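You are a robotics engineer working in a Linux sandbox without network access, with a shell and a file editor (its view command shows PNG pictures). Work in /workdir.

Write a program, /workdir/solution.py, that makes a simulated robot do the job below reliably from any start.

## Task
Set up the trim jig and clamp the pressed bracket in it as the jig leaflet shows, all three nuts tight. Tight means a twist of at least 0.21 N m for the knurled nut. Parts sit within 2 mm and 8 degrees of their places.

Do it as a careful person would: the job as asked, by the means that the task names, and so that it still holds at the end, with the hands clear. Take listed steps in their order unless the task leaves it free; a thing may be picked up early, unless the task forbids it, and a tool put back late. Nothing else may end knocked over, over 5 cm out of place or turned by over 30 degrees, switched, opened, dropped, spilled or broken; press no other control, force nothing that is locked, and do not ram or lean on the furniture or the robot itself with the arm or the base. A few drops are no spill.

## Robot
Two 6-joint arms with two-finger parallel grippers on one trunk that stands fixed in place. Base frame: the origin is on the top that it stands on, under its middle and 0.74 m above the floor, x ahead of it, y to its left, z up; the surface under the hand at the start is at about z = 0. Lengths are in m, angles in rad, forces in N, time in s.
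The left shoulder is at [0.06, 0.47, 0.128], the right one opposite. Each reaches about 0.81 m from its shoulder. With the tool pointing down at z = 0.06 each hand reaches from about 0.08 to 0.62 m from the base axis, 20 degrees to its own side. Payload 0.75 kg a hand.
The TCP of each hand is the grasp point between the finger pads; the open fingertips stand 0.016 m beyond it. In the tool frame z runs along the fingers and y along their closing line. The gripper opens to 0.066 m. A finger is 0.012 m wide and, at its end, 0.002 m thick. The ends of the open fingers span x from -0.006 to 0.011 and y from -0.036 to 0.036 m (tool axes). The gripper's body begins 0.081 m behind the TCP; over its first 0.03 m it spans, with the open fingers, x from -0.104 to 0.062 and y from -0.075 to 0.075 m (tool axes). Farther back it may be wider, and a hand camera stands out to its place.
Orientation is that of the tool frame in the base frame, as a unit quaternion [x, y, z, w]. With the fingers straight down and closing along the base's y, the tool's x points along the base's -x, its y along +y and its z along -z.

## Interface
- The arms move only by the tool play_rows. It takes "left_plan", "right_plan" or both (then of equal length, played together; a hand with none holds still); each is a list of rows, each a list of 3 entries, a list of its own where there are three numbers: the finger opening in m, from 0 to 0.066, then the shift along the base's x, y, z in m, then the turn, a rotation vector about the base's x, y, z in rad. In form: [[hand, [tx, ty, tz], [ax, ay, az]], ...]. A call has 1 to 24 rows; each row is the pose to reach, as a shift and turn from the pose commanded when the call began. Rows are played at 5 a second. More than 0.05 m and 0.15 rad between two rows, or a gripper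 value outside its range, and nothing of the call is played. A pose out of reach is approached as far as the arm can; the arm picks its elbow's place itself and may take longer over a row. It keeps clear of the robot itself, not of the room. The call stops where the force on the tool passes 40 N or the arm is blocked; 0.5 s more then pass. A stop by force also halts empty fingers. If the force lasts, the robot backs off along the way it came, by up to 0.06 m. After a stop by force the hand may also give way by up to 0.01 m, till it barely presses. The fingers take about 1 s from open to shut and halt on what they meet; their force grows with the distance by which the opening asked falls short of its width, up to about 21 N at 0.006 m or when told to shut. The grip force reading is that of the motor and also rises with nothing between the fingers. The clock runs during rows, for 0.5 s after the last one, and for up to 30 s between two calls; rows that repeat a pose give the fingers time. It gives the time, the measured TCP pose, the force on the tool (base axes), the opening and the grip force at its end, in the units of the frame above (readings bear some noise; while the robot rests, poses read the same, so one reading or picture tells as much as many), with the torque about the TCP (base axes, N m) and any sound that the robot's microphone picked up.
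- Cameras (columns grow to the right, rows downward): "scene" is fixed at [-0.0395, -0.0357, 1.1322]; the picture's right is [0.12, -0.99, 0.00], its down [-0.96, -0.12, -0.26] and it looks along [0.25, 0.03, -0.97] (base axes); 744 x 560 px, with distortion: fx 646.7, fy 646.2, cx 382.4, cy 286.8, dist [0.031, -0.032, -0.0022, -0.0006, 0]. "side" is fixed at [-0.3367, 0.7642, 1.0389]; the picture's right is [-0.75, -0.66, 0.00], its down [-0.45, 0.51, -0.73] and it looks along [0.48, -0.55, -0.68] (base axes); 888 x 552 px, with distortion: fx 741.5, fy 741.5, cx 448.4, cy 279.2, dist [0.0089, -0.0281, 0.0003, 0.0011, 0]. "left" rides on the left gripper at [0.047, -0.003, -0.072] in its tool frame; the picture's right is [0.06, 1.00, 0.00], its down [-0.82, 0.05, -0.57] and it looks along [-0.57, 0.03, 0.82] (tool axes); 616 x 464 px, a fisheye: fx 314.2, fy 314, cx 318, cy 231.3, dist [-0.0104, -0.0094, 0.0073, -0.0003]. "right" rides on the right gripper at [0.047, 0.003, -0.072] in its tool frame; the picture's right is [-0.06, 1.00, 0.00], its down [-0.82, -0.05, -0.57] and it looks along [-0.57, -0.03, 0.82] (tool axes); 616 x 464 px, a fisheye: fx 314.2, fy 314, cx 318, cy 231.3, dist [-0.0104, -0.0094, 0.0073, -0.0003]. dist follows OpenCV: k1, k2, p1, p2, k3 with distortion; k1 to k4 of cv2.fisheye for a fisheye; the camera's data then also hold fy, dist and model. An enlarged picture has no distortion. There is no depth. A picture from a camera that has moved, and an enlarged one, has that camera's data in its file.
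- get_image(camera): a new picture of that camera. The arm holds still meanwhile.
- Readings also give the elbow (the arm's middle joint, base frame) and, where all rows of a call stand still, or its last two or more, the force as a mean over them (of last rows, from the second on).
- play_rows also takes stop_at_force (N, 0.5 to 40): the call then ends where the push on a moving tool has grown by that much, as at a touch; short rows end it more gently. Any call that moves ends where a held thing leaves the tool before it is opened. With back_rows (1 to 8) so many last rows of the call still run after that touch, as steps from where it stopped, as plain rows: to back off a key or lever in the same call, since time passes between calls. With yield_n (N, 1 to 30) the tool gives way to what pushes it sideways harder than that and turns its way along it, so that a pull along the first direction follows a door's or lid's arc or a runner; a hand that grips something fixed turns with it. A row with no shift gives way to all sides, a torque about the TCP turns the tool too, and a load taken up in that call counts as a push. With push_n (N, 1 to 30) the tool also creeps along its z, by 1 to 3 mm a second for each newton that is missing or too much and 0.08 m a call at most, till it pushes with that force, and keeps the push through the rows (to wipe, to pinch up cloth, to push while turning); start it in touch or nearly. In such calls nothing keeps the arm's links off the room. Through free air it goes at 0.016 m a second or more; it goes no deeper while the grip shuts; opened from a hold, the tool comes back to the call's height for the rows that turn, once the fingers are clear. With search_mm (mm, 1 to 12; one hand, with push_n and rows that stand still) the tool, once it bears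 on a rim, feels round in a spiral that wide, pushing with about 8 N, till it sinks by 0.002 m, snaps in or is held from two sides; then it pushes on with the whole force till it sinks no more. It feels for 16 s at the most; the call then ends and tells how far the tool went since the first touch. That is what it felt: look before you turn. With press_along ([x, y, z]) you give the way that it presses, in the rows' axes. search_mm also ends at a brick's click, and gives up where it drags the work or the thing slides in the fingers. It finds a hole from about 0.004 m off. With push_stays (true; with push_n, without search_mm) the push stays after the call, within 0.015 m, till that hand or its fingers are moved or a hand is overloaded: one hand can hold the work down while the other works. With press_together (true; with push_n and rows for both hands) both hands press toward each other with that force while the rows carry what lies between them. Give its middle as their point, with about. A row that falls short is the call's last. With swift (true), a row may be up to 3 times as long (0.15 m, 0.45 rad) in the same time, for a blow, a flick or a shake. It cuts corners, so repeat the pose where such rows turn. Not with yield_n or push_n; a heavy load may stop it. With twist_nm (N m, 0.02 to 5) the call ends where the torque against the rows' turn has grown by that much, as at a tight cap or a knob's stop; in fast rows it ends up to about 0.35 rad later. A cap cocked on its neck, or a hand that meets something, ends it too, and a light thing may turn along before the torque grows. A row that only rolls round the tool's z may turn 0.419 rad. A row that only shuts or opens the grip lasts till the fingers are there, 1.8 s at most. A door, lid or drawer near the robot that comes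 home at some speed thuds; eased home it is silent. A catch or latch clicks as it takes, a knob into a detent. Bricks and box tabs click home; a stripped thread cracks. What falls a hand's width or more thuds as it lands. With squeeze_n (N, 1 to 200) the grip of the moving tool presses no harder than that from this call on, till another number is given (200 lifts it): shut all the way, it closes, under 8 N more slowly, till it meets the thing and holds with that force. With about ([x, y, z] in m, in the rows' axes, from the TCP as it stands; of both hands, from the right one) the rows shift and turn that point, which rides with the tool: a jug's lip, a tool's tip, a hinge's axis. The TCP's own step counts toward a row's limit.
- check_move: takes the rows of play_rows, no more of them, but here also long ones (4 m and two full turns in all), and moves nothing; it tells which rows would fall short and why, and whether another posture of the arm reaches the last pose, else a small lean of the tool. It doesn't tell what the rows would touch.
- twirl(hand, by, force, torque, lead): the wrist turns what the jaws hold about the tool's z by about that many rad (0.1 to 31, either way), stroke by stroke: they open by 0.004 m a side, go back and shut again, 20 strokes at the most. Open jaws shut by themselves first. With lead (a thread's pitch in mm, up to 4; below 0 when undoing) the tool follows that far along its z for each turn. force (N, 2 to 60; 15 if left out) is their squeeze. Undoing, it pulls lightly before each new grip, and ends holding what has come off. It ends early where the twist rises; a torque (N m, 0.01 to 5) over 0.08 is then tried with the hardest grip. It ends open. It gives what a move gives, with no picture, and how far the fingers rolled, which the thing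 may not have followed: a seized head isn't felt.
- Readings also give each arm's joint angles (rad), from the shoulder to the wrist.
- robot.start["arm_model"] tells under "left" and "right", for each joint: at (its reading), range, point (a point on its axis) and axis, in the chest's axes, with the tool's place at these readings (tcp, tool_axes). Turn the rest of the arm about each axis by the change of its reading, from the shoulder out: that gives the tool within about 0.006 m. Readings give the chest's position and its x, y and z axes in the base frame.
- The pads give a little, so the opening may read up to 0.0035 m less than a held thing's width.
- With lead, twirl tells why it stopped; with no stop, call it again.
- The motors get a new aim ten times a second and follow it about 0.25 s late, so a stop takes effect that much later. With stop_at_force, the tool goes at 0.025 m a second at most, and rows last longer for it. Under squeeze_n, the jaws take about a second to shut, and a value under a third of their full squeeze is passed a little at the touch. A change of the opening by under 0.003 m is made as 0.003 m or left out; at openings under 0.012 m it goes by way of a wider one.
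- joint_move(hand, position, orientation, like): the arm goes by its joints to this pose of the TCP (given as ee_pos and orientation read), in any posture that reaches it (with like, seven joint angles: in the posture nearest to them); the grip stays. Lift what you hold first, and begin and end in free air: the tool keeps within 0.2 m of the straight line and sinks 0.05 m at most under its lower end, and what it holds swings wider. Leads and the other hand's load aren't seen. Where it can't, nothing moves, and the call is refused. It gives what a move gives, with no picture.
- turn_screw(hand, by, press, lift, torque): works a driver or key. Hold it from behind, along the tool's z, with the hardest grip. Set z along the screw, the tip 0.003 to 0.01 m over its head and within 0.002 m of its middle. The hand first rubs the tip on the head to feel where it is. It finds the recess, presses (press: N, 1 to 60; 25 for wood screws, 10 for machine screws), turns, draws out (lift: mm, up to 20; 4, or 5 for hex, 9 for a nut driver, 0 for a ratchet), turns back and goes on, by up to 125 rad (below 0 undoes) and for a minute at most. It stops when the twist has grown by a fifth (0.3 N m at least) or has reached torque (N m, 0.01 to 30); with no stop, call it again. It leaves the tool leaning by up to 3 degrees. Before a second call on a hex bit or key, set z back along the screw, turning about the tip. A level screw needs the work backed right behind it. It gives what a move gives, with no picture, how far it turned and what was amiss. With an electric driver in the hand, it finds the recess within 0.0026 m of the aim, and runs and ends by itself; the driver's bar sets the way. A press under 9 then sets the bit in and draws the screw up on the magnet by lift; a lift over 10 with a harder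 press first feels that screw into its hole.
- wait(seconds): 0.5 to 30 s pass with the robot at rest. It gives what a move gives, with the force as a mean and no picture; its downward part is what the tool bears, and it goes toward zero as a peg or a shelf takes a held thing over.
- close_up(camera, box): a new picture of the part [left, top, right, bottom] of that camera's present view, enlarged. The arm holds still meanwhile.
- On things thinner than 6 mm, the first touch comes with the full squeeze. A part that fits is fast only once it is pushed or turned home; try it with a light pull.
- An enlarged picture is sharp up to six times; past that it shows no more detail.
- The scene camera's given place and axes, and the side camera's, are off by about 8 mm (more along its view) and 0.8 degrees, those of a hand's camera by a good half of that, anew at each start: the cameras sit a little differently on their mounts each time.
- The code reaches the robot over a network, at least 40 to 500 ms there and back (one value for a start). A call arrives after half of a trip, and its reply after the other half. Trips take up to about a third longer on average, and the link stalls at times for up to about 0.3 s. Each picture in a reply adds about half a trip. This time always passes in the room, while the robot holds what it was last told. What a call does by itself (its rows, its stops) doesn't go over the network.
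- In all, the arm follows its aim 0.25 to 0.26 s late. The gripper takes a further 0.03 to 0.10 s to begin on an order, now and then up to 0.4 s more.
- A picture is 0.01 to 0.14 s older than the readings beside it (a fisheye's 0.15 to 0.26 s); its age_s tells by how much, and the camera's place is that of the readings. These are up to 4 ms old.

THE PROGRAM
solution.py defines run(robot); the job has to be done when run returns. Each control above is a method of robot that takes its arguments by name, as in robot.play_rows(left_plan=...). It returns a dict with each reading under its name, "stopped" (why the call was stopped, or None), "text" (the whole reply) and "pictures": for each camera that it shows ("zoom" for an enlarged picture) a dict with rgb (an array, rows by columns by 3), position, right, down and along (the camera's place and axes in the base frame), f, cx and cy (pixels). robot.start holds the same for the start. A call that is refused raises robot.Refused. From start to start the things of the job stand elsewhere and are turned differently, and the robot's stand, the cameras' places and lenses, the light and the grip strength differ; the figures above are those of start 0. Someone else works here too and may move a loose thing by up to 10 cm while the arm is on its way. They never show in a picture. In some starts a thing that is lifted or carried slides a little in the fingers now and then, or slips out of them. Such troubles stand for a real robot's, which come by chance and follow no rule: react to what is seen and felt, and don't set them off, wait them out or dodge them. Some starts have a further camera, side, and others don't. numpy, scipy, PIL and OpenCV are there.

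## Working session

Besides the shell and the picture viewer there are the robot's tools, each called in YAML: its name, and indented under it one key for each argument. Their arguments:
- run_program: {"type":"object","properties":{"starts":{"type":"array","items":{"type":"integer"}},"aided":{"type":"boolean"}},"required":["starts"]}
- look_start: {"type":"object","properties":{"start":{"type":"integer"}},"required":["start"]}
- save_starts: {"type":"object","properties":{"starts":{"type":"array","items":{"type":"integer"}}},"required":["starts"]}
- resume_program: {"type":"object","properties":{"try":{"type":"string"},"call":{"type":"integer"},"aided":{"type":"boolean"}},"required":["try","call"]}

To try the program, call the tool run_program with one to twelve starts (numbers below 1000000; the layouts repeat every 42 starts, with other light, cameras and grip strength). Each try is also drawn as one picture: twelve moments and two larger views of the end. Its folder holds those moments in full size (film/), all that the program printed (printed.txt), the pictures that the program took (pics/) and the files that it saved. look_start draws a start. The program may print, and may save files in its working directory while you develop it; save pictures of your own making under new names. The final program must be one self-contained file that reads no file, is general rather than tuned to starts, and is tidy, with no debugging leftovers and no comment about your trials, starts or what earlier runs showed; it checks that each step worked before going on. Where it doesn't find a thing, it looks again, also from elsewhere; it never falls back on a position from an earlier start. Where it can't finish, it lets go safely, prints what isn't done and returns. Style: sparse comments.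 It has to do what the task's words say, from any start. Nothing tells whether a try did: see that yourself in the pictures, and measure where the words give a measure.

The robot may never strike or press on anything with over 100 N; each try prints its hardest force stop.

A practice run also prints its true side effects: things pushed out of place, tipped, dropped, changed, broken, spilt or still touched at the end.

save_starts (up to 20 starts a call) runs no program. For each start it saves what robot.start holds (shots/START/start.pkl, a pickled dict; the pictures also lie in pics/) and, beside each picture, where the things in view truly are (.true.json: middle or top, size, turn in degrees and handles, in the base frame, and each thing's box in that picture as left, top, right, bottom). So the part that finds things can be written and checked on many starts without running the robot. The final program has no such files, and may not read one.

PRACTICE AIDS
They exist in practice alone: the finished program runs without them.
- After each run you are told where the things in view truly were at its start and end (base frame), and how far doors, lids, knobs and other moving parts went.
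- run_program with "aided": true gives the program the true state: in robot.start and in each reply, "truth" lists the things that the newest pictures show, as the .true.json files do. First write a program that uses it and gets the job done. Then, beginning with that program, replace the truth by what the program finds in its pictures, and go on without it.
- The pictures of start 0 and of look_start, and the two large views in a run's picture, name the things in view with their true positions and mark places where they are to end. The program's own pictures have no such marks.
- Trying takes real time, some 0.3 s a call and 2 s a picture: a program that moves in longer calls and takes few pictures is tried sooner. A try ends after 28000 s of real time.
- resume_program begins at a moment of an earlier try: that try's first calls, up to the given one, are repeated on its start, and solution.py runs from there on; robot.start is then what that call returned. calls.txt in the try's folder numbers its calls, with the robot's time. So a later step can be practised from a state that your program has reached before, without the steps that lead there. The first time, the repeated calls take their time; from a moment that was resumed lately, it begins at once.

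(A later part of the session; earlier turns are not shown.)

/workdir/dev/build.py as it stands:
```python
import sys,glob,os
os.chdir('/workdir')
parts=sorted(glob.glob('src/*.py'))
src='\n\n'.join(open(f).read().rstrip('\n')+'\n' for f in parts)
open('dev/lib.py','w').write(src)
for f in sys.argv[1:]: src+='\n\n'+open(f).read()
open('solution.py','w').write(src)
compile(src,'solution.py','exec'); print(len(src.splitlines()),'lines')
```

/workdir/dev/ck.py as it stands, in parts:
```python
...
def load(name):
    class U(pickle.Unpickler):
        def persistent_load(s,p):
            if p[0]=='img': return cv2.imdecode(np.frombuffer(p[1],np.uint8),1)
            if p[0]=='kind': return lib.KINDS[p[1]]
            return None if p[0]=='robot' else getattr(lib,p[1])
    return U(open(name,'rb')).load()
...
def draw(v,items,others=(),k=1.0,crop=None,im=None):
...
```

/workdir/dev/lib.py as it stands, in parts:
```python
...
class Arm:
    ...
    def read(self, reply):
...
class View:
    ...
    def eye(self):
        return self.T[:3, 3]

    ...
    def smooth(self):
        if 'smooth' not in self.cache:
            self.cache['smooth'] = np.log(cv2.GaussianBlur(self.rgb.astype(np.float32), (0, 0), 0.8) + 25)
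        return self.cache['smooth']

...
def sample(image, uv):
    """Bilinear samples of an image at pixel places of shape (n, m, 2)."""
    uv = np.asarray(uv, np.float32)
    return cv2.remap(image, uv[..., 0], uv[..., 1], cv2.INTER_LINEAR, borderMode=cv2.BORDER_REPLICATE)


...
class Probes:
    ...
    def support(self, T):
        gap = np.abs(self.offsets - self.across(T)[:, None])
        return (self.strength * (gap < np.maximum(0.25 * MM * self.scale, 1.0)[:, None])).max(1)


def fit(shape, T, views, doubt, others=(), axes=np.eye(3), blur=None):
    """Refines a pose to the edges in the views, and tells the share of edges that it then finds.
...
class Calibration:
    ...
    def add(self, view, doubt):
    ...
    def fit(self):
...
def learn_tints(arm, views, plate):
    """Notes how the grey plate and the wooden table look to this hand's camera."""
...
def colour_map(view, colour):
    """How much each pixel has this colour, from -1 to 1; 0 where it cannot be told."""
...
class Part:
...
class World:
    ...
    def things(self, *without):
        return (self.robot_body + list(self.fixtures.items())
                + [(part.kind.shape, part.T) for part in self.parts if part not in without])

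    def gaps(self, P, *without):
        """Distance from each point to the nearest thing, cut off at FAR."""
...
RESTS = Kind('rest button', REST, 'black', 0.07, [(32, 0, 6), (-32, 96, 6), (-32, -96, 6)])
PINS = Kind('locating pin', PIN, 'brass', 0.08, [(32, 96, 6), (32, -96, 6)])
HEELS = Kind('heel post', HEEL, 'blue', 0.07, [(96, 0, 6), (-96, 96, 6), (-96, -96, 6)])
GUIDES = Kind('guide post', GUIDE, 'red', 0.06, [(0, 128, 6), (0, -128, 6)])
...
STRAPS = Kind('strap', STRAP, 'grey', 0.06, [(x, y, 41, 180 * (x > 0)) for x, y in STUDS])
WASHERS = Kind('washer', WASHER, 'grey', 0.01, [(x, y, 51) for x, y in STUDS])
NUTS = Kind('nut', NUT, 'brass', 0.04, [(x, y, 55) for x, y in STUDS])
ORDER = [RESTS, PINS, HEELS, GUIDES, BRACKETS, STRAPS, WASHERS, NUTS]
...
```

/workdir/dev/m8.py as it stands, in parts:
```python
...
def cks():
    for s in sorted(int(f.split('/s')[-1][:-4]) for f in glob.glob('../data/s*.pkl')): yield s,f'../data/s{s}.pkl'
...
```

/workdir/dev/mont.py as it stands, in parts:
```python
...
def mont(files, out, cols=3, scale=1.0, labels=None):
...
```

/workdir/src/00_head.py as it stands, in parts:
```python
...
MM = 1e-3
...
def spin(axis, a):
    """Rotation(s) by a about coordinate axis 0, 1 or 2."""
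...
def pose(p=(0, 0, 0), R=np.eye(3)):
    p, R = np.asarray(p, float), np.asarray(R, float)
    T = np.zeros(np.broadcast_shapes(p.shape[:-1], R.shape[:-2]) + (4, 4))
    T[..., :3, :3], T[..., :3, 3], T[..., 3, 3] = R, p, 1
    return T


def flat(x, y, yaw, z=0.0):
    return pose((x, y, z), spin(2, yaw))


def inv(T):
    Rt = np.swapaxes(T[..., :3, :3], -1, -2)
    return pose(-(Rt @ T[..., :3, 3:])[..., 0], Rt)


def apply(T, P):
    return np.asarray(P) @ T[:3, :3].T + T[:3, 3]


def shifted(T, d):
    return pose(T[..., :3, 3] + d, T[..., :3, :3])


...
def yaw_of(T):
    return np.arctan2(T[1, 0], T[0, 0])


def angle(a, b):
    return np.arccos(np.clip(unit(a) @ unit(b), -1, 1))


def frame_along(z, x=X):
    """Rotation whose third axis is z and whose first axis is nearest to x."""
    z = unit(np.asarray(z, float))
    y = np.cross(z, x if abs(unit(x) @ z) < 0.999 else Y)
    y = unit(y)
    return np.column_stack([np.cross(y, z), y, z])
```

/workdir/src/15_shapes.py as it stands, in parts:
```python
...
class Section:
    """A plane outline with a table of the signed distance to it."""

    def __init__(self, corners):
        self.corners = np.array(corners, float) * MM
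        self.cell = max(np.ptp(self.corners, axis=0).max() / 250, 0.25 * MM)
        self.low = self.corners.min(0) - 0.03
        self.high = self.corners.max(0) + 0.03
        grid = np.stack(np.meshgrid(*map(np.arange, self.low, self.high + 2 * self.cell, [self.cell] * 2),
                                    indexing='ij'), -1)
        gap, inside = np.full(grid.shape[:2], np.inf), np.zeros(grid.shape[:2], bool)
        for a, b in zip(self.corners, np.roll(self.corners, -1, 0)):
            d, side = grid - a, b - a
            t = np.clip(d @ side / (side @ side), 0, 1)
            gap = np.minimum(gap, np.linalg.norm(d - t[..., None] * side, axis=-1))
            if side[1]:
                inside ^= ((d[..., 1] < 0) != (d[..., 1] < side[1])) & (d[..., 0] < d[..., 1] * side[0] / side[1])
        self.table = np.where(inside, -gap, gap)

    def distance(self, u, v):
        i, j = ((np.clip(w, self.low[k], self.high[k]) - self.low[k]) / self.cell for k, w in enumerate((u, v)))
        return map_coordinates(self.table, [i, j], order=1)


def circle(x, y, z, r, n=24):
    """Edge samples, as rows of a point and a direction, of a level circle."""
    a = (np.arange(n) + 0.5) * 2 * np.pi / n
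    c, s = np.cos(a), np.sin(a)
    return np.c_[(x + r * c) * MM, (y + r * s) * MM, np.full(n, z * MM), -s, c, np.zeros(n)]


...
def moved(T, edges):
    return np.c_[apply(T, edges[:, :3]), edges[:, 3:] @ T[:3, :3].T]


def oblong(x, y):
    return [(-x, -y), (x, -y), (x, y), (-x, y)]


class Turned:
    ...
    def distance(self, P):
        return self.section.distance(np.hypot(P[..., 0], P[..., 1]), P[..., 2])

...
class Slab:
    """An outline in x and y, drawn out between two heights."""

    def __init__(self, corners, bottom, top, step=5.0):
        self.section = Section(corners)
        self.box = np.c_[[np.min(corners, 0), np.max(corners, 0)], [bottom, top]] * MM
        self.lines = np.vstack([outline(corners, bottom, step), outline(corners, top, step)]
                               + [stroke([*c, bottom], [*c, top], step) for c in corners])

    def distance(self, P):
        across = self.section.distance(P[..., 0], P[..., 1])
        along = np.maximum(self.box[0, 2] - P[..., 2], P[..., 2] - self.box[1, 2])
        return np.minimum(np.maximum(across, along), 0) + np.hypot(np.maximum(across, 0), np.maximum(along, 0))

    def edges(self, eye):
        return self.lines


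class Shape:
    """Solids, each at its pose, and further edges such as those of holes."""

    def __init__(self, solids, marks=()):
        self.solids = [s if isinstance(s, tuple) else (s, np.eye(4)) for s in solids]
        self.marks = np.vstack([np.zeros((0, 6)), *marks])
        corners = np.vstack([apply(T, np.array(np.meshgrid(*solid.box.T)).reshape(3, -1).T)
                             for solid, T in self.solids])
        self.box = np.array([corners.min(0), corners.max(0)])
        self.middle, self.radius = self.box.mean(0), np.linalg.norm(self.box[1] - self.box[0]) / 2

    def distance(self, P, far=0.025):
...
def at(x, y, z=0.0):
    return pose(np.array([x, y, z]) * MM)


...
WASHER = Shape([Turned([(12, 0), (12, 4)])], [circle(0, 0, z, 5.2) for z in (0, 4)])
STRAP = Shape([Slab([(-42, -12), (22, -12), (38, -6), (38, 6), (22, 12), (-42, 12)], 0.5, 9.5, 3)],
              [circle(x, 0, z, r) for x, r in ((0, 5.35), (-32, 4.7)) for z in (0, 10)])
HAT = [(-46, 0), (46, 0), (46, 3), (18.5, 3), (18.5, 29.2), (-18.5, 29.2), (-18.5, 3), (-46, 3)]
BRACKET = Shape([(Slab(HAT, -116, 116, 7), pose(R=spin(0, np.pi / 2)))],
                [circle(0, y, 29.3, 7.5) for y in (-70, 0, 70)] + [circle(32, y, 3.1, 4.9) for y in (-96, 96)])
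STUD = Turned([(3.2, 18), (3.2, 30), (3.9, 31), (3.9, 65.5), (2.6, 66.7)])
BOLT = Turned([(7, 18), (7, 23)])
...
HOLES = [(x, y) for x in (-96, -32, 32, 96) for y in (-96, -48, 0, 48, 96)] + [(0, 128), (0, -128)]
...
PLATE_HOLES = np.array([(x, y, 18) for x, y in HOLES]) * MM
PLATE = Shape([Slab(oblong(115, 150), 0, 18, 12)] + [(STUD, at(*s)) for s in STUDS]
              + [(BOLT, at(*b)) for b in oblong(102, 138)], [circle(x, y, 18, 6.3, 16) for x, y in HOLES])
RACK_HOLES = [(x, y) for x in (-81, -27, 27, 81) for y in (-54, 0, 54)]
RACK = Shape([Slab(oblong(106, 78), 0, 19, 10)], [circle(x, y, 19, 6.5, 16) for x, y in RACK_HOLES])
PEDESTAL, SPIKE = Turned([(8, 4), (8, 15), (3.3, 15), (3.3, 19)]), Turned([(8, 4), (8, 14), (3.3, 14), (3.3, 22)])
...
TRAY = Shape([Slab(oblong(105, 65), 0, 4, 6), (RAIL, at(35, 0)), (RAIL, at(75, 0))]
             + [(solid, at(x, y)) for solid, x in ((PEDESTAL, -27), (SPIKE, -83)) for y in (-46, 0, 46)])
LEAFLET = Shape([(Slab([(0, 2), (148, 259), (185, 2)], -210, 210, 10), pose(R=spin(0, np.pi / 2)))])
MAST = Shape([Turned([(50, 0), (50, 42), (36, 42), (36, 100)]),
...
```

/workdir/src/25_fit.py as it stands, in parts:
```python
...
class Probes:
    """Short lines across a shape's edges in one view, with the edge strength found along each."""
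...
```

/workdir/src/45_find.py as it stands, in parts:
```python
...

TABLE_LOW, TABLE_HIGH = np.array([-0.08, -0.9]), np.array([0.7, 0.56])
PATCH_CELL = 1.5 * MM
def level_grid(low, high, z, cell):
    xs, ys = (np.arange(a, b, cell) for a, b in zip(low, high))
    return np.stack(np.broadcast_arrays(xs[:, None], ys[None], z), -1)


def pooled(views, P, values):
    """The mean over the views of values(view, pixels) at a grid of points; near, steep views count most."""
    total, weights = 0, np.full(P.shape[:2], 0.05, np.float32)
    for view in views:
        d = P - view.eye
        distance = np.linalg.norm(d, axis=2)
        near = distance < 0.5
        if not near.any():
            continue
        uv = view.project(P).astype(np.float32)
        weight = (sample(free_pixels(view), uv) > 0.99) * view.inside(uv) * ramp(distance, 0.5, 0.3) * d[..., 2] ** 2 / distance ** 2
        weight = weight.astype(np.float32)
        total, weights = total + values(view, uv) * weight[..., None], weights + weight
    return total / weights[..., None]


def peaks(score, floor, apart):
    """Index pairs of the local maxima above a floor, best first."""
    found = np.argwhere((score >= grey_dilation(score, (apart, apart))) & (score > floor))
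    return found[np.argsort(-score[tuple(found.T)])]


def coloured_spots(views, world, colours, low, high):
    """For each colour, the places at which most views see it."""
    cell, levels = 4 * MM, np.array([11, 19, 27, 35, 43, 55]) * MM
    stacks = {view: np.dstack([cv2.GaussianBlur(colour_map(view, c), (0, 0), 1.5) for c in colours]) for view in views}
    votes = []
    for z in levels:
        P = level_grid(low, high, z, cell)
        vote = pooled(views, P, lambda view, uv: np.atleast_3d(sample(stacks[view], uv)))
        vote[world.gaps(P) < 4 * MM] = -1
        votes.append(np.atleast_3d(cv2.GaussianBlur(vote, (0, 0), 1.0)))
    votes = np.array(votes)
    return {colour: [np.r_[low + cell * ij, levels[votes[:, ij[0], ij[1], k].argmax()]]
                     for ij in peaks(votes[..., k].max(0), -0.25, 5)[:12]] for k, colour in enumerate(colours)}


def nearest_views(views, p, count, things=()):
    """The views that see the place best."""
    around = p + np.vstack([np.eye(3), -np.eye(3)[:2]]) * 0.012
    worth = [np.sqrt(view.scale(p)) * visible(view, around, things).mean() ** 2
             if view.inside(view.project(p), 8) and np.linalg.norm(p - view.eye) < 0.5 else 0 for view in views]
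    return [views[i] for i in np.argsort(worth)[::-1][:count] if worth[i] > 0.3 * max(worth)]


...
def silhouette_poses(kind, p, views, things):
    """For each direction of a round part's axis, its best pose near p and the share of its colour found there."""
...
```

```bash
cd /workdir; python3 - <<'EOF'
s=open('src/15_shapes.py').read()
s=s.replace('''    def __init__(self, corners):
        self.corners''','''    def __init__(self, corners, holes=()):
        self.corners''')
s=s.replace('''        self.table = np.where(inside, -gap, gap)
''','''        self.table = np.where(inside, -gap, gap)
        for hole in np.reshape(holes, (-1, 3)) * MM:
            self.table = np.maximum(self.table, hole[2] - np.linalg.norm(grid - hole[:2], axis=-1))
''')
s=s.replace('''    """An outline in x and y, drawn out between two heights."""

    def __init__(self, corners, bottom, top, step=5.0):
        self.section = Section(corners)''','''    """An outline in x and y, with round holes (x, y, radius), drawn out between two heights."""

    def __init__(self, corners, bottom, top, step=5.0, holes=()):
        self.section = Section(corners, holes)''')
s=s.replace("PLATE = Shape([Slab(oblong(115, 150), 0, 18, 12)] +","PLATE = Shape([Slab(oblong(115, 150), 0, 18, 12, [(x, y, 6.3) for x, y in HOLES])] +")
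s=s.replace("RACK = Shape([Slab(oblong(106, 78), 0, 19, 10)], [","RACK = Shape([Slab(oblong(106, 78), 0, 19, 10, [(x, y, 6.5) for x, y in RACK_HOLES])],\n             [")
open('src/15_shapes.py','w').write(s)
s=open('src/45_find.py').read()
s=s.replace("    return total / weights[..., None]\n","    return total / weights[..., None], weights\n")
s=s.replace("""        vote = pooled(views, P, lambda view, uv: np.atleast_3d(sample(stacks[view], uv)))
        vote[world.gaps(P) < 4 * MM] = -1
""","""        vote, weight = pooled(views, P, lambda view, uv: np.atleast_3d(sample(stacks[view], uv)))
        vote[(world.gaps(P) < 4 * MM) | (weight < 0.5)] = -1
""")
s=s.replace("TABLE_LOW, TABLE_HIGH = np.array([-0.08, -0.9]), np.array([0.7, 0.56])","TABLE_LOW, TABLE_HIGH = np.array([-0.04, -0.86]), np.array([0.68, 0.54])")
s+='''

def edge_field(views, low, high, z, cell):
    """Strength and direction (as a doubled angle) of the edges that the views agree on at the level z."""
    def doubled(view, uv):
        image = sample(view.smooth(), uv)
        gx, gy = (cv2.Sobel(image, cv2.CV_32F, *order, scale=0.25) for order in ((0, 1), (1, 0)))
        power = (gx * gx + gy * gy).sum(2) + 0.01
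        return np.dstack([(gy * gy - gx * gx).sum(2) / power, -2 * (gx * gy).sum(2) / power])

    return cv2.GaussianBlur(pooled(views, level_grid(low, high, z, cell), doubled)[0].astype(np.float32), (0, 0), 0.8)


def level_poses(shape, views, low, high, z, yaws, count, cell=2 * MM):
    """The likeliest poses of a shape that lies level on the height z, by the edges that show from above."""
    edges = shape.edges(Z)
    edges = edges[(np.abs(edges[:, 5]) < 0.1) & (edges[:, 2] > 2 * MM)]
    edges = edges[shape.distance(edges[:, None, :3] + np.arange(1, 30, 2)[:, None] * MM * Z).min(1) > -0.2 * MM]
    groups = np.round(edges[:, 2] / (8 * MM))
    layers = [edges[groups == g] for g in np.unique(groups)]
    fields = [edge_field(views, low, high, z + layer[:, 2].mean(), cell) for layer in layers]
    half = int(np.linalg.norm(edges[:, :2], axis=1).max() / cell) + 2
    scores = np.zeros((len(yaws),) + fields[0].shape[:2], np.float32)
    for score, yaw in zip(scores, yaws):
        for layer, field in zip(layers, fields):
            x, y, _, dx, dy, _ = moved(flat(0, 0, yaw), layer).T
            for k, part in enumerate((dx * dx - dy * dy, 2 * dx * dy)):
                kernel = np.zeros((2 * half + 1,) * 2, np.float32)
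                np.add.at(kernel, (np.round(x / cell).astype(int) + half, np.round(y / cell).astype(int) + half), part)
                score += cv2.filter2D(field[..., k], -1, kernel / len(edges), borderType=cv2.BORDER_CONSTANT)
    return [flat(*(low + cell * ij), yaws[scores[:, ij[0], ij[1]].argmax()], z)
            for ij in peaks(scores.max(0), 0.05, 7)[:count]]


def best_fit(shape, guesses, views, doubt, things=()):
    """The best of the fits from several guesses, and its support."""
    fits = [fit(shape, T, nearest_views(views, apply(T, shape.middle), 6), doubt, things) for T in guesses]
    return max(fits, key=lambda f: f[1], default=(None, 0.0))
'''
open('src/45_find.py','w').write(s)
EOF
python3 dev/build.py; cd dev; cat > m17.py <<'EOF'
from ck import *
from m8 import cks
import time,sys,truth
LT=Shape(TRAY.solids+[(STRAP.solids[0][0],at(57,y,15)) for y in(-46,0,46)]+[(WASHER.solids[0][0],at(-27,y,15)) for y in(-46,0,46)],[moved(at(57,y,15),STRAP.marks) for y in(-46,0,46)])
ims=[]
def d(T): return '%.1f %.1f %.1f'%(*(T[:2,3]*1e3),np.degrees(yaw_of(T)))
FL=[.003,.003,1e-4,1e-4,1e-4,.03]
for s,f in cks():
    c,views,sc,tr=load(f); W=c.world; P=W.plate; t=time.time()
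    g=level_poses(RACK,views,P[:2,3]+(-0.2,0.13),P[:2,3]+(0.2,0.45),0,np.radians(np.arange(-15,16,3)),1); R,sr=best_fit(RACK,g,views,FL)
    lo,hi=np.array([0.08,-0.86]),np.array([0.68,P[1,3]-0.1])
    g=level_poses(LT,views,lo,hi,0,np.radians(np.arange(-30,31,3)),2); T,st=best_fit(LT,g,views,FL)
    g=level_poses(BRACKET,views,lo,hi,0,np.radians(np.arange(0,180,2.5)),2); g+=[x@flat(0,0,np.pi) for x in g]
    fs=[fit(BRACKET,x,nearest_views(views,x[:3,3],6),FL) for x in g]; B,sb=max(fs,key=lambda f:f[1])
    L,sl=fit(LEAFLET,P@at(180,0),nearest_views(views,apply(P,(0.2,0.15,0.03)),4)+nearest_views(views,apply(P,(0.2,-0.15,0.03)),4),[.008,.02,1e-4,1e-4,1e-4,.02])
    tb=[x for x in truth.things(s) if x['name'][:3]=='pre'][0]
    print(s,'rack',d(inv(P)@R),'%.2f'%sr,'| tray',d(T),'%.2f'%st,'| br',d(B),np.array([f[1] for f in fs]),tb['yaw'],'| leaf',d(inv(P)@L),'%.2f'%sl,round(time.time()-t))
    if s in(1,24):
        for sh,X_ in((RACK,R),(LT,T),(BRACKET,B),(LEAFLET,L)):
            p=apply(X_,sh.middle if sh is not LEAFLET else (0,0.1,0.02)); v=nearest_views(views,p,1)[0]; ims.append(draw(v,[(sh,X_)],k=1.6,crop=(p,240)))
mont(ims,'../v/m1.png',4,1)
EOF
python3 m17.py
```

```text
1253 lines
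0 rack 20.4 258.0 0.0 0.86 | tray 374.9 -306.6 -1.5 0.48 | br 393.6 -455.0 -83.9 [0.52 0.39 0.61 0.42] -175.0 | leaf 178.6 32.8 -2.6 0.66 9
1 rack 20.2 258.0 -0.0 0.80 | tray 368.6 -314.9 -9.0 0.48 | br 413.3 -509.4 111.8 [0.6  0.43 0.58 0.45] 22.0 | leaf 179.3 -0.6 -0.1 0.67 9
2 rack 19.9 257.9 -0.0 0.78 | tray 368.9 -289.2 5.4 0.52 | br 335.0 -485.0 -122.7 [0.56 0.36 0.66 0.39] 147.0 | leaf 174.9 12.3 -1.2 0.58 8
3 rack 19.9 258.1 0.1 0.81 | tray 356.7 -296.0 5.1 0.47 | br 347.8 -489.9 118.5 [0.64 0.36 0.57 0.4 ] 29.0 | leaf 170.5 29.6 -0.2 0.41 9
5 rack 20.1 257.9 0.0 0.86 | tray 353.2 -294.7 0.1 0.48 | br 353.8 -498.3 144.2 [0.59 0.39 0.54 0.41] 54.0 | leaf 179.1 -0.3 -0.0 0.60 9
8 rack 20.0 257.9 0.1 0.78 | tray 348.7 -299.4 -1.9 0.45 | br 425.6 -508.1 -29.3 [0.48 0.37 0.57 0.4 ] -118.0 | leaf 157.7 7.1 0.4 0.53 9
19 rack 20.0 258.0 0.1 0.78 | tray 333.3 -379.2 5.9 0.54 | br 334.5 -568.6 -96.7 [0.56 0.45 0.63 0.5 ] 173.0 | leaf 179.5 0.2 0.2 0.52 9
20 rack 20.3 257.9 -0.0 0.85 | tray 377.9 -308.6 -0.7 0.49 | br 418.2 -483.2 116.5 [0.71 0.44 0.66 0.47] 27.0 | leaf 180.4 -19.2 -0.1 0.54 9
24 rack 20.1 257.6 0.1 0.69 | tray 362.3 -386.8 0.2 0.52 | br 305.9 -649.2 85.8 [0.59 0.4  0.59 0.46] -4.0 | leaf 179.6 -0.3 -0.1 0.68 8
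31 rack 20.3 258.0 -0.0 0.80 | tray 379.2 -321.6 -1.0 0.51 | br 417.8 -479.5 -84.8 [0.53 0.38 0.61 0.4 ] -175.0 | leaf 182.6 -11.2 -1.2 0.63 9
37 rack 19.7 258.3 0.1 0.73 | tray 305.3 -406.8 -3.1 0.56 | br 459.9 -569.5 -78.3 [0.6  0.38 0.68 0.44] -168.0 | leaf 179.7 -0.1 -0.0 0.69 7
```

View /workdir/v/m1.png

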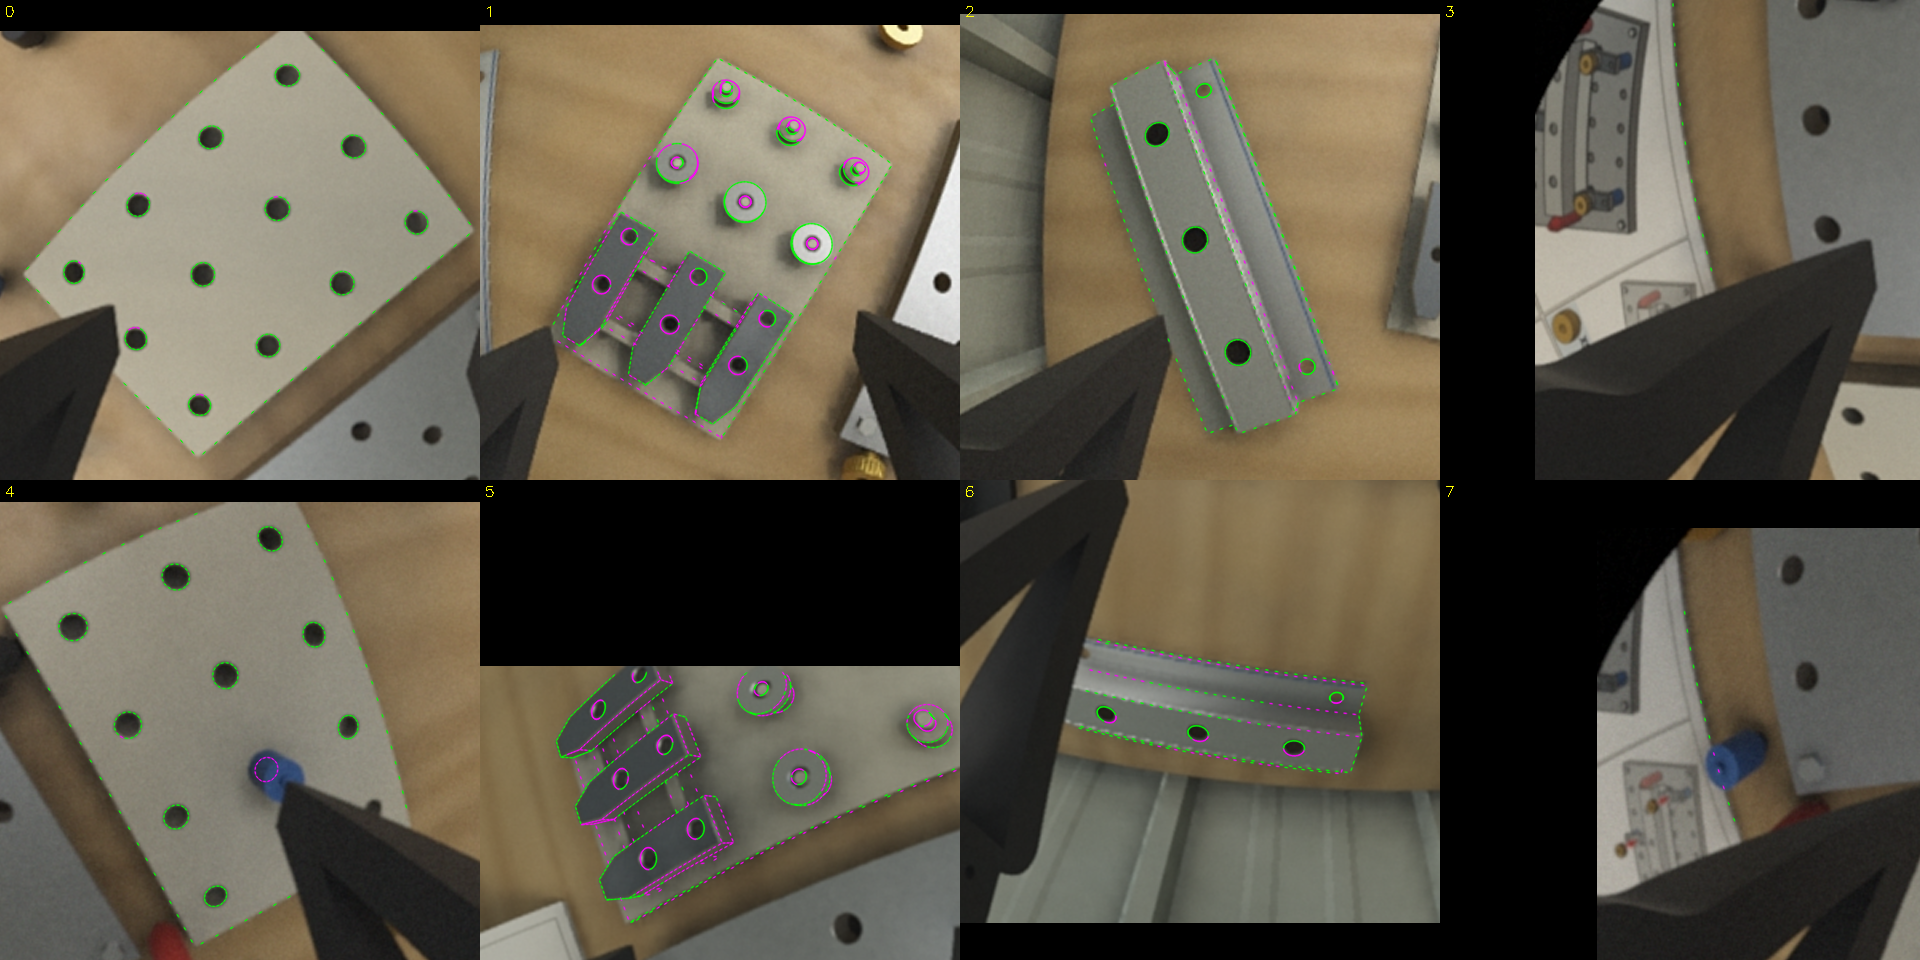

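```bash
cd /workdir; python3 - <<'EOF'
s=open('src/15_shapes.py').read()
s=s.replace('''    def __init__(self, solids, marks=()):
        self.solids = [s if isinstance(s, tuple) else (s, np.eye(4)) for s in solids]
''','''    def __init__(self, solids, marks=(), marks_only=False):
        self.solids = [s if isinstance(s, tuple) else (s, np.eye(4)) for s in solids]
        self.outlined = [] if marks_only else self.solids
''')
s=s.replace("for solid, T in self.solids])\n\n\ndef at","for solid, T in self.outlined])\n\n\ndef at")
s=s.replace("""BRACKET = Shape([(Slab(HAT, -116, 116, 7), pose(R=spin(0, np.pi / 2)))],
                [circle(0, y, 29.3, 7.5) for y in (-70, 0, 70)] + [circle(32, y, 3.1, 4.9) for y in (-96, 96)])
""","""PIN_HOLES = Shape([(Slab(HAT, -116, 116, 7), pose(R=spin(0, np.pi / 2)))], [circle(32, y, 3.1, 4.9) for y in (-96, 96)], True)
BRACKET = Shape(PIN_HOLES.solids, [PIN_HOLES.marks] + [circle(0, y, 29.3, 7.5) for y in (-70, 0, 70)])
""")
s=s.replace("LEAFLET = Shape(","""TRAY_PLACES = [(shape, at(x, y, 15)) for shape, x in ((STRAP, 57), (WASHER, -27)) for y in (-46, 0, 46)]
FULL_TRAY = Shape(TRAY.solids + [(shape.solids[0][0], T) for shape, T in TRAY_PLACES])
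LEAFLET = Shape(""")
open('src/15_shapes.py','w').write(s)
s=open('src/25_fit.py').read()
s+='''

def support(shape, T, views, others=()):
    probes = [p for p in (Probes(view, shape, T, MM, others) for view in views) if p.count]
    return np.concatenate([p.support(T) for p in probes]).mean() if probes else 0.0
'''
open('src/25_fit.py','w').write(s)
s=open('src/45_find.py').read()
s+='''

def levelled(kind, T, world, *without):
    """The pose with the part exactly upright or lying on its support, if it nearly is."""
    tilt = np.degrees(angle(T[:3, 2], Z))
    lying = kind.round and kind is not WASHERS and abs(tilt - 90) < 7
    if not (lying or tilt < 9 or tilt > 171):
        return T
    R = frame_along(T[:3, 2] * ((1, 1, 0) if lying else Z), T[:3, 0])
    level = pose(apply(T, kind.centre) - R @ kind.centre, R)
    P = apply(level, kind.skin)
    rises = np.arange(-5, 5, 0.25) * MM
    gaps = world.gaps(P + rises[:, None, None] * Z, *without)
    beside = gaps[-1] < 2 * MM
    free = gaps[:, ~beside].min(1, initial=1) > 0
    return shifted(level, (rises[free.argmax()] - 0.1 * MM) * Z) if free[-1] and not free[0] else T


def recognise(kinds, p, views, world, *without):
    """Which of the round kinds lies at p and how: (merit, kind, pose). A merit over 1 is a sure find."""
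    things = world.things(*without)
    views = nearest_views(views, p, 7, things)
    if len(views) < 2:
        return 0.0, None, None
    trials = {kind: silhouette_poses(kind, p, views, things) for kind in kinds}
    most = max(evidence.max() for _, evidence, _ in trials.values())
    found = [(0.0, None, None)]
    for kind, (poses, evidence, share) in trials.items():
        gap = np.array([world.gaps(apply(T, kind.skin), *without).min() for T in poses])
        promise = evidence / max(most, 1e-9) - 20 * np.maximum(np.abs(gap) - 3 * MM, 0)
        promise[0] += 0.1
        chosen = []
        for i in np.argsort(-promise):
            if promise[i] < max(promise.max() - 0.15, 0.6) or share[i] < 0.15 or len(chosen) == 5:
                break
            if any(angle(poses[i, :3, 2], poses[j, :3, 2]) < 0.6 for j in chosen):
                continue
            chosen.append(i)
            lean = 0.03 if i == 0 else 0.2
            T, found_edges = fit(kind.shape, poses[i], views[:5], [2 * MM] * 3 + [lean] * 3, things)
            T = levelled(kind, T, world, *without)
            astray = max(abs(world.gaps(apply(T, kind.skin), *without).min()) - 1.5 * MM, 0)
            found.append((found_edges + 0.5 * evidence[i] / most + 0.3 * min(share[i], 0.7) - 40 * astray
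                          + 0.04 * (T[2, 2] > 0.9999), kind, T))
            if i == 0 and found[-1][0] > 1.25:
                break
    return max(found, key=lambda f: f[0])


def find_round_parts(kinds, views, world, low=TABLE_LOW, high=TABLE_HIGH):
    """Pegs and nuts that the world does not know yet, as (merit, kind, pose), best first."""
    colours = sorted({kind.colour for kind in kinds})
    found = []
    for colour, spots in coloured_spots(views, world, colours, low, high).items():
        alike = [kind for kind in ORDER if kind.colour == colour]
        for p in spots:
            if not any(kind.shape.distance(apply(inv(T), p[None]))[0] < 4 * MM for merit, kind, T in found if merit > 1):
                found += [f for f in [recognise(alike, p, views, world)] if f[1]]
    return sorted(found, key=lambda f: -f[0])


def find_fixtures(views, world):
    """Adds the rack, the leaflet, the tray with its parts and the bracket, and notes where the table ends."""
    plate, sliding = world.plate, [2 * MM, 2 * MM, 1e-4, 1e-4, 1e-4, 0.02]
    x, y = plate[:2, 3]
    low, high = np.array([0.08, TABLE_LOW[1]]), np.array([TABLE_HIGH[0], y - 0.1])
    yaws = yaw_of(plate) + np.radians(np.arange(-30, 31, 3))
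    world.fixtures[LEAFLET] = plate @ at(180, 0)
    for shape, corners in ((RACK, ((x - 0.2, y + 0.13), (x + 0.2, y + 0.45))), (FULL_TRAY, (low, high))):
        T, found_edges = best_fit(shape, level_poses(shape, views, *np.array(corners), 0, yaws, 2), views, sliding)
        if found_edges > 0.3:
            world.fixtures[TRAY if shape is FULL_TRAY else shape] = T
    if TRAY in world.fixtures:
        world.parts += [Part(STRAPS if shape is STRAP else WASHERS, world.fixtures[TRAY] @ T) for shape, T in TRAY_PLACES]
    P = level_grid((0.25, -1.0), (0.55, y - 0.3), 0.0, 5 * MM)
    wood, weight = pooled(views, P, lambda view, uv: sample(colour_map(view, 'wood'), uv)[..., None])
    table = ((wood[..., 0] > 0.3) & (weight > 0.2)).mean(0) > 0.3
    world.right_wall = min(P[0, np.convolve(table, np.ones(3), 'same').argmax() - 1, 1], -0.58)
'''
open('src/45_find.py','w').write(s)
EOF
python3 dev/build.py; cd dev; cat > m18.py <<'EOF'
from ck import *
from m8 import cks
import time,sys,truth
NM={'bla':RESTS,'bra':PINS,'blu':HEELS,'red':GUIDES}
sel=[int(x) for x in sys.argv[1:]]
for s,f in cks():
    if sel and s not in sel: continue
    c,views,sc,tr=load(f); W=c.world; t=time.time()
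    for a in c.arms: learn_tints(a,[v for v in views if v.arm is a],c.world.plate)
    find_fixtures(views,W); t1=time.time()
    F=find_round_parts([RESTS,PINS,HEELS,GUIDES,NUTS],views,W); tt=[x for x in truth.things(s) if x['name'][:3] in NM]; o=[]; ims=[]
    for m,k,T in F:
        p=apply(T,k.shape.middle); tilt=np.degrees(angle(T[:3,2],Z))
        mt=[x for x in tt if NM[x['name'][:3]] is k and np.linalg.norm(p-x['centre'])<0.018]
        if mt: tt.remove(mt[0]); ok=abs(tilt-mt[0]['tilt'])<6 and abs(p[2]-mt[0]['centre'][2])<0.0025
        o.append('%s%.2f'%(k.name[0],m)+('' if mt and ok and tilt<1 else '(%.0f,%.0f,%.0f t%.0f%s)'%(*p*1e3,tilt,' ok' if mt and ok else ' TRUE %s'%mt[0]['tilt'] if mt else '')))
    print(s,'wall %.3f'%W.right_wall,'%.0f+%.0fs'%(t1-t,time.time()-t1),*o,'MISSED' if tt else '',[(x['name'][:3],x['centre'],x['tilt']) for x in tt] or '',flush=True)
EOF
(python3 m18.py 0 1 2 3 5 8 > o1.txt &  python3 m18.py 19 20 24 31 37 > o2.txt; wait); cat o1.txt o2.txt
```

```text
1339 lines
0 wall -0.625 6+27s r1.49 r1.45 g1.42 r1.38(184,-164,11 t90 ok) h1.37(177,-9,11 t90 ok) h1.37 l1.37 n1.36(186,-366,9 t0) g1.33 h1.31 n1.26(319,-210,12 t53) l1.24(176,-75,11 t90 ok) n1.24(265,-354,14 t90) r1.05(456,-313,9 t90) r0.92(525,-4,36 t90) r0.91(-1,412,56 t76) r0.85(-14,407,56 t46) r0.74(-20,408,43 t1)  
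1 wall -0.630 6+23s r1.49 r1.48 r1.43 l1.42 n1.41(187,-92,9 t0) g1.40 g1.39 n1.36(180,-262,8 t0) l1.32 h1.32 h1.30 h1.29 n1.16(463,-172,15 t52) r0.98(-4,410,51 t51) r0.94(521,-41,35 t90) r0.91(451,-328,9 t60) r0.91(-3,414,51 t64) r0.88(-32,408,30 t0)  
2 wall -0.625 6+28s n1.45(210,-216,8 t0) g1.44 n1.43(208,-291,9 t0) r1.43 r1.42(186,-122,11 t90 ok) r1.42 n1.41(332,-269,17 t23) g1.40 l1.36 h1.33 h1.29 h1.28 l1.25 r0.97(526,-42,35 t83) r0.94(-3,-426,44 t1) r0.94(425,-296,14 t77) r0.93(526,-199,30 t149) r0.90(-5,404,67 t99) r0.86(454,-289,3 t73)  
3 wall -0.635 6+23s r1.45 r1.44 r1.42 n1.40(212,-228,9 t0) g1.38(406,87,28 t90 ok) n1.36(177,-298,9 t0) l1.35 g1.33(373,324,10 t90 ok) h1.31 h1.29 h1.27 l1.23 n1.15(236,-303,14 t90) r1.05(518,-25,26 t51) r0.99(527,37,46 t125) r0.98(7,416,56 t75) r0.90(-10,407,50 t0) r0.71(441,-297,0 t67)  
5 wall -0.625 5+22s r1.51 g1.48 r1.44 l1.39 h1.38 r1.37(489,38,11 t90 ok) n1.37(172,-69,9 t0) h1.36 g1.35 l1.34 n1.34(214,-365,9 t0) n1.32(187,-284,8 t0) h1.22 r0.95(521,-40,36 t90) r0.93(438,-303,6 t72) r0.92(-2,410,58 t89) r0.83(529,4,46 t90) r0.75(-7,411,49 t85)  
8 wall -0.640 6+22s r1.50 g1.50 g1.45 r1.43 r1.42 h1.37 n1.36(232,-255,8 t0) n1.36(205,-330,9 t0) l1.35 h1.35 n1.33(211,-412,8 t0) h1.31 l1.19(480,85,14 t67 ok) r0.98(6,408,54 t64) r0.95(507,-54,24 t99) r0.93(432,-304,9 t58) r0.93(-18,406,48 t90) r0.89(517,6,31 t0) r0.83(-13,-412,63 t135) r0.50(690,-299,47 t84)  
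19 wall -0.675 6+27s r1.46 r1.45 g1.44 n1.43(201,-234,8 t0) g1.43 n1.42(177,-314,8 t0) n1.36(480,-108,9 t0) h1.35 h1.32 h1.29 l1.25 r1.25 l1.17(424,283,11 t90 ok) r1.00(385,-338,13 t90) r0.93(521,-93,33 t78) r0.89(412,-377,11 t109) r0.89(-3,413,53 t65) r0.86(525,-38,41 t58) r0.80(300,-685,9 t90) r0.77(-19,408,52 t62) r0.67(-9,-422,50 t0)  
20 wall -0.630 6+26s g1.54 r1.54 r1.53 g1.52 r1.50 n1.47(194,-209,8 t0) l1.45 h1.42 n1.41(174,-362,9 t0) h1.38 h1.37 n1.33(357,-227,12 t52) l1.29 r1.05(459,-312,8 t54) r0.93(525,-61,35 t90) r0.92(431,-319,13 t40) r0.82(-20,408,50 t0) r0.77(-4,421,48 t72) r0.70(-8,-423,51 t159)  
24 wall -0.725 6+29s r1.47 n1.44(229,-341,9 t0) r1.40 n1.40(204,-223,9 t0) g1.37 n1.33(310,-438,13 t0) h1.30 h1.29 g1.29 l1.24 h1.24 l1.17 r0.98(279,19,16 t55 TRUE 39) r0.91(535,-93,40 t49) r0.89(-4,-422,46 t1) r0.89(530,-143,32 t71) r0.87(-21,407,38 t0) r0.84(-9,409,54 t56) r0.84(-10,411,54 t79)  
31 wall -0.625 6+22s r1.45 n1.43(193,-158,9 t0) r1.42 n1.41(201,7,13 t53) r1.36 g1.35(483,180,10 t90 ok) g1.34(285,91,28 t90 ok) h1.34 h1.34 n1.34(220,-360,9 t0) l1.34 l1.31 h1.30 r0.96(435,-286,11 t90) r0.94(-2,408,60 t35) r0.91(458,-329,8 t73) r0.85(-19,408,50 t0) r0.74(-28,408,37 t1)  
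37 wall -0.725 5+21s n1.48(257,-385,14 t0) n1.45(207,-269,8 t0) n1.42(489,-414,9 t0) r1.41 l1.41 r1.41 g1.37 l1.36 g1.35 h1.27 h1.27 h1.23 r1.12 r1.03(534,-86,47 t90) r0.98(-41,-40,42 t31) r0.94(531,-145,33 t72) r0.89(2,420,55 t39) r0.87(-3,-422,45 t1) r0.86(390,-420,5 t73) r0.76(-18,407,50 t110)  
```

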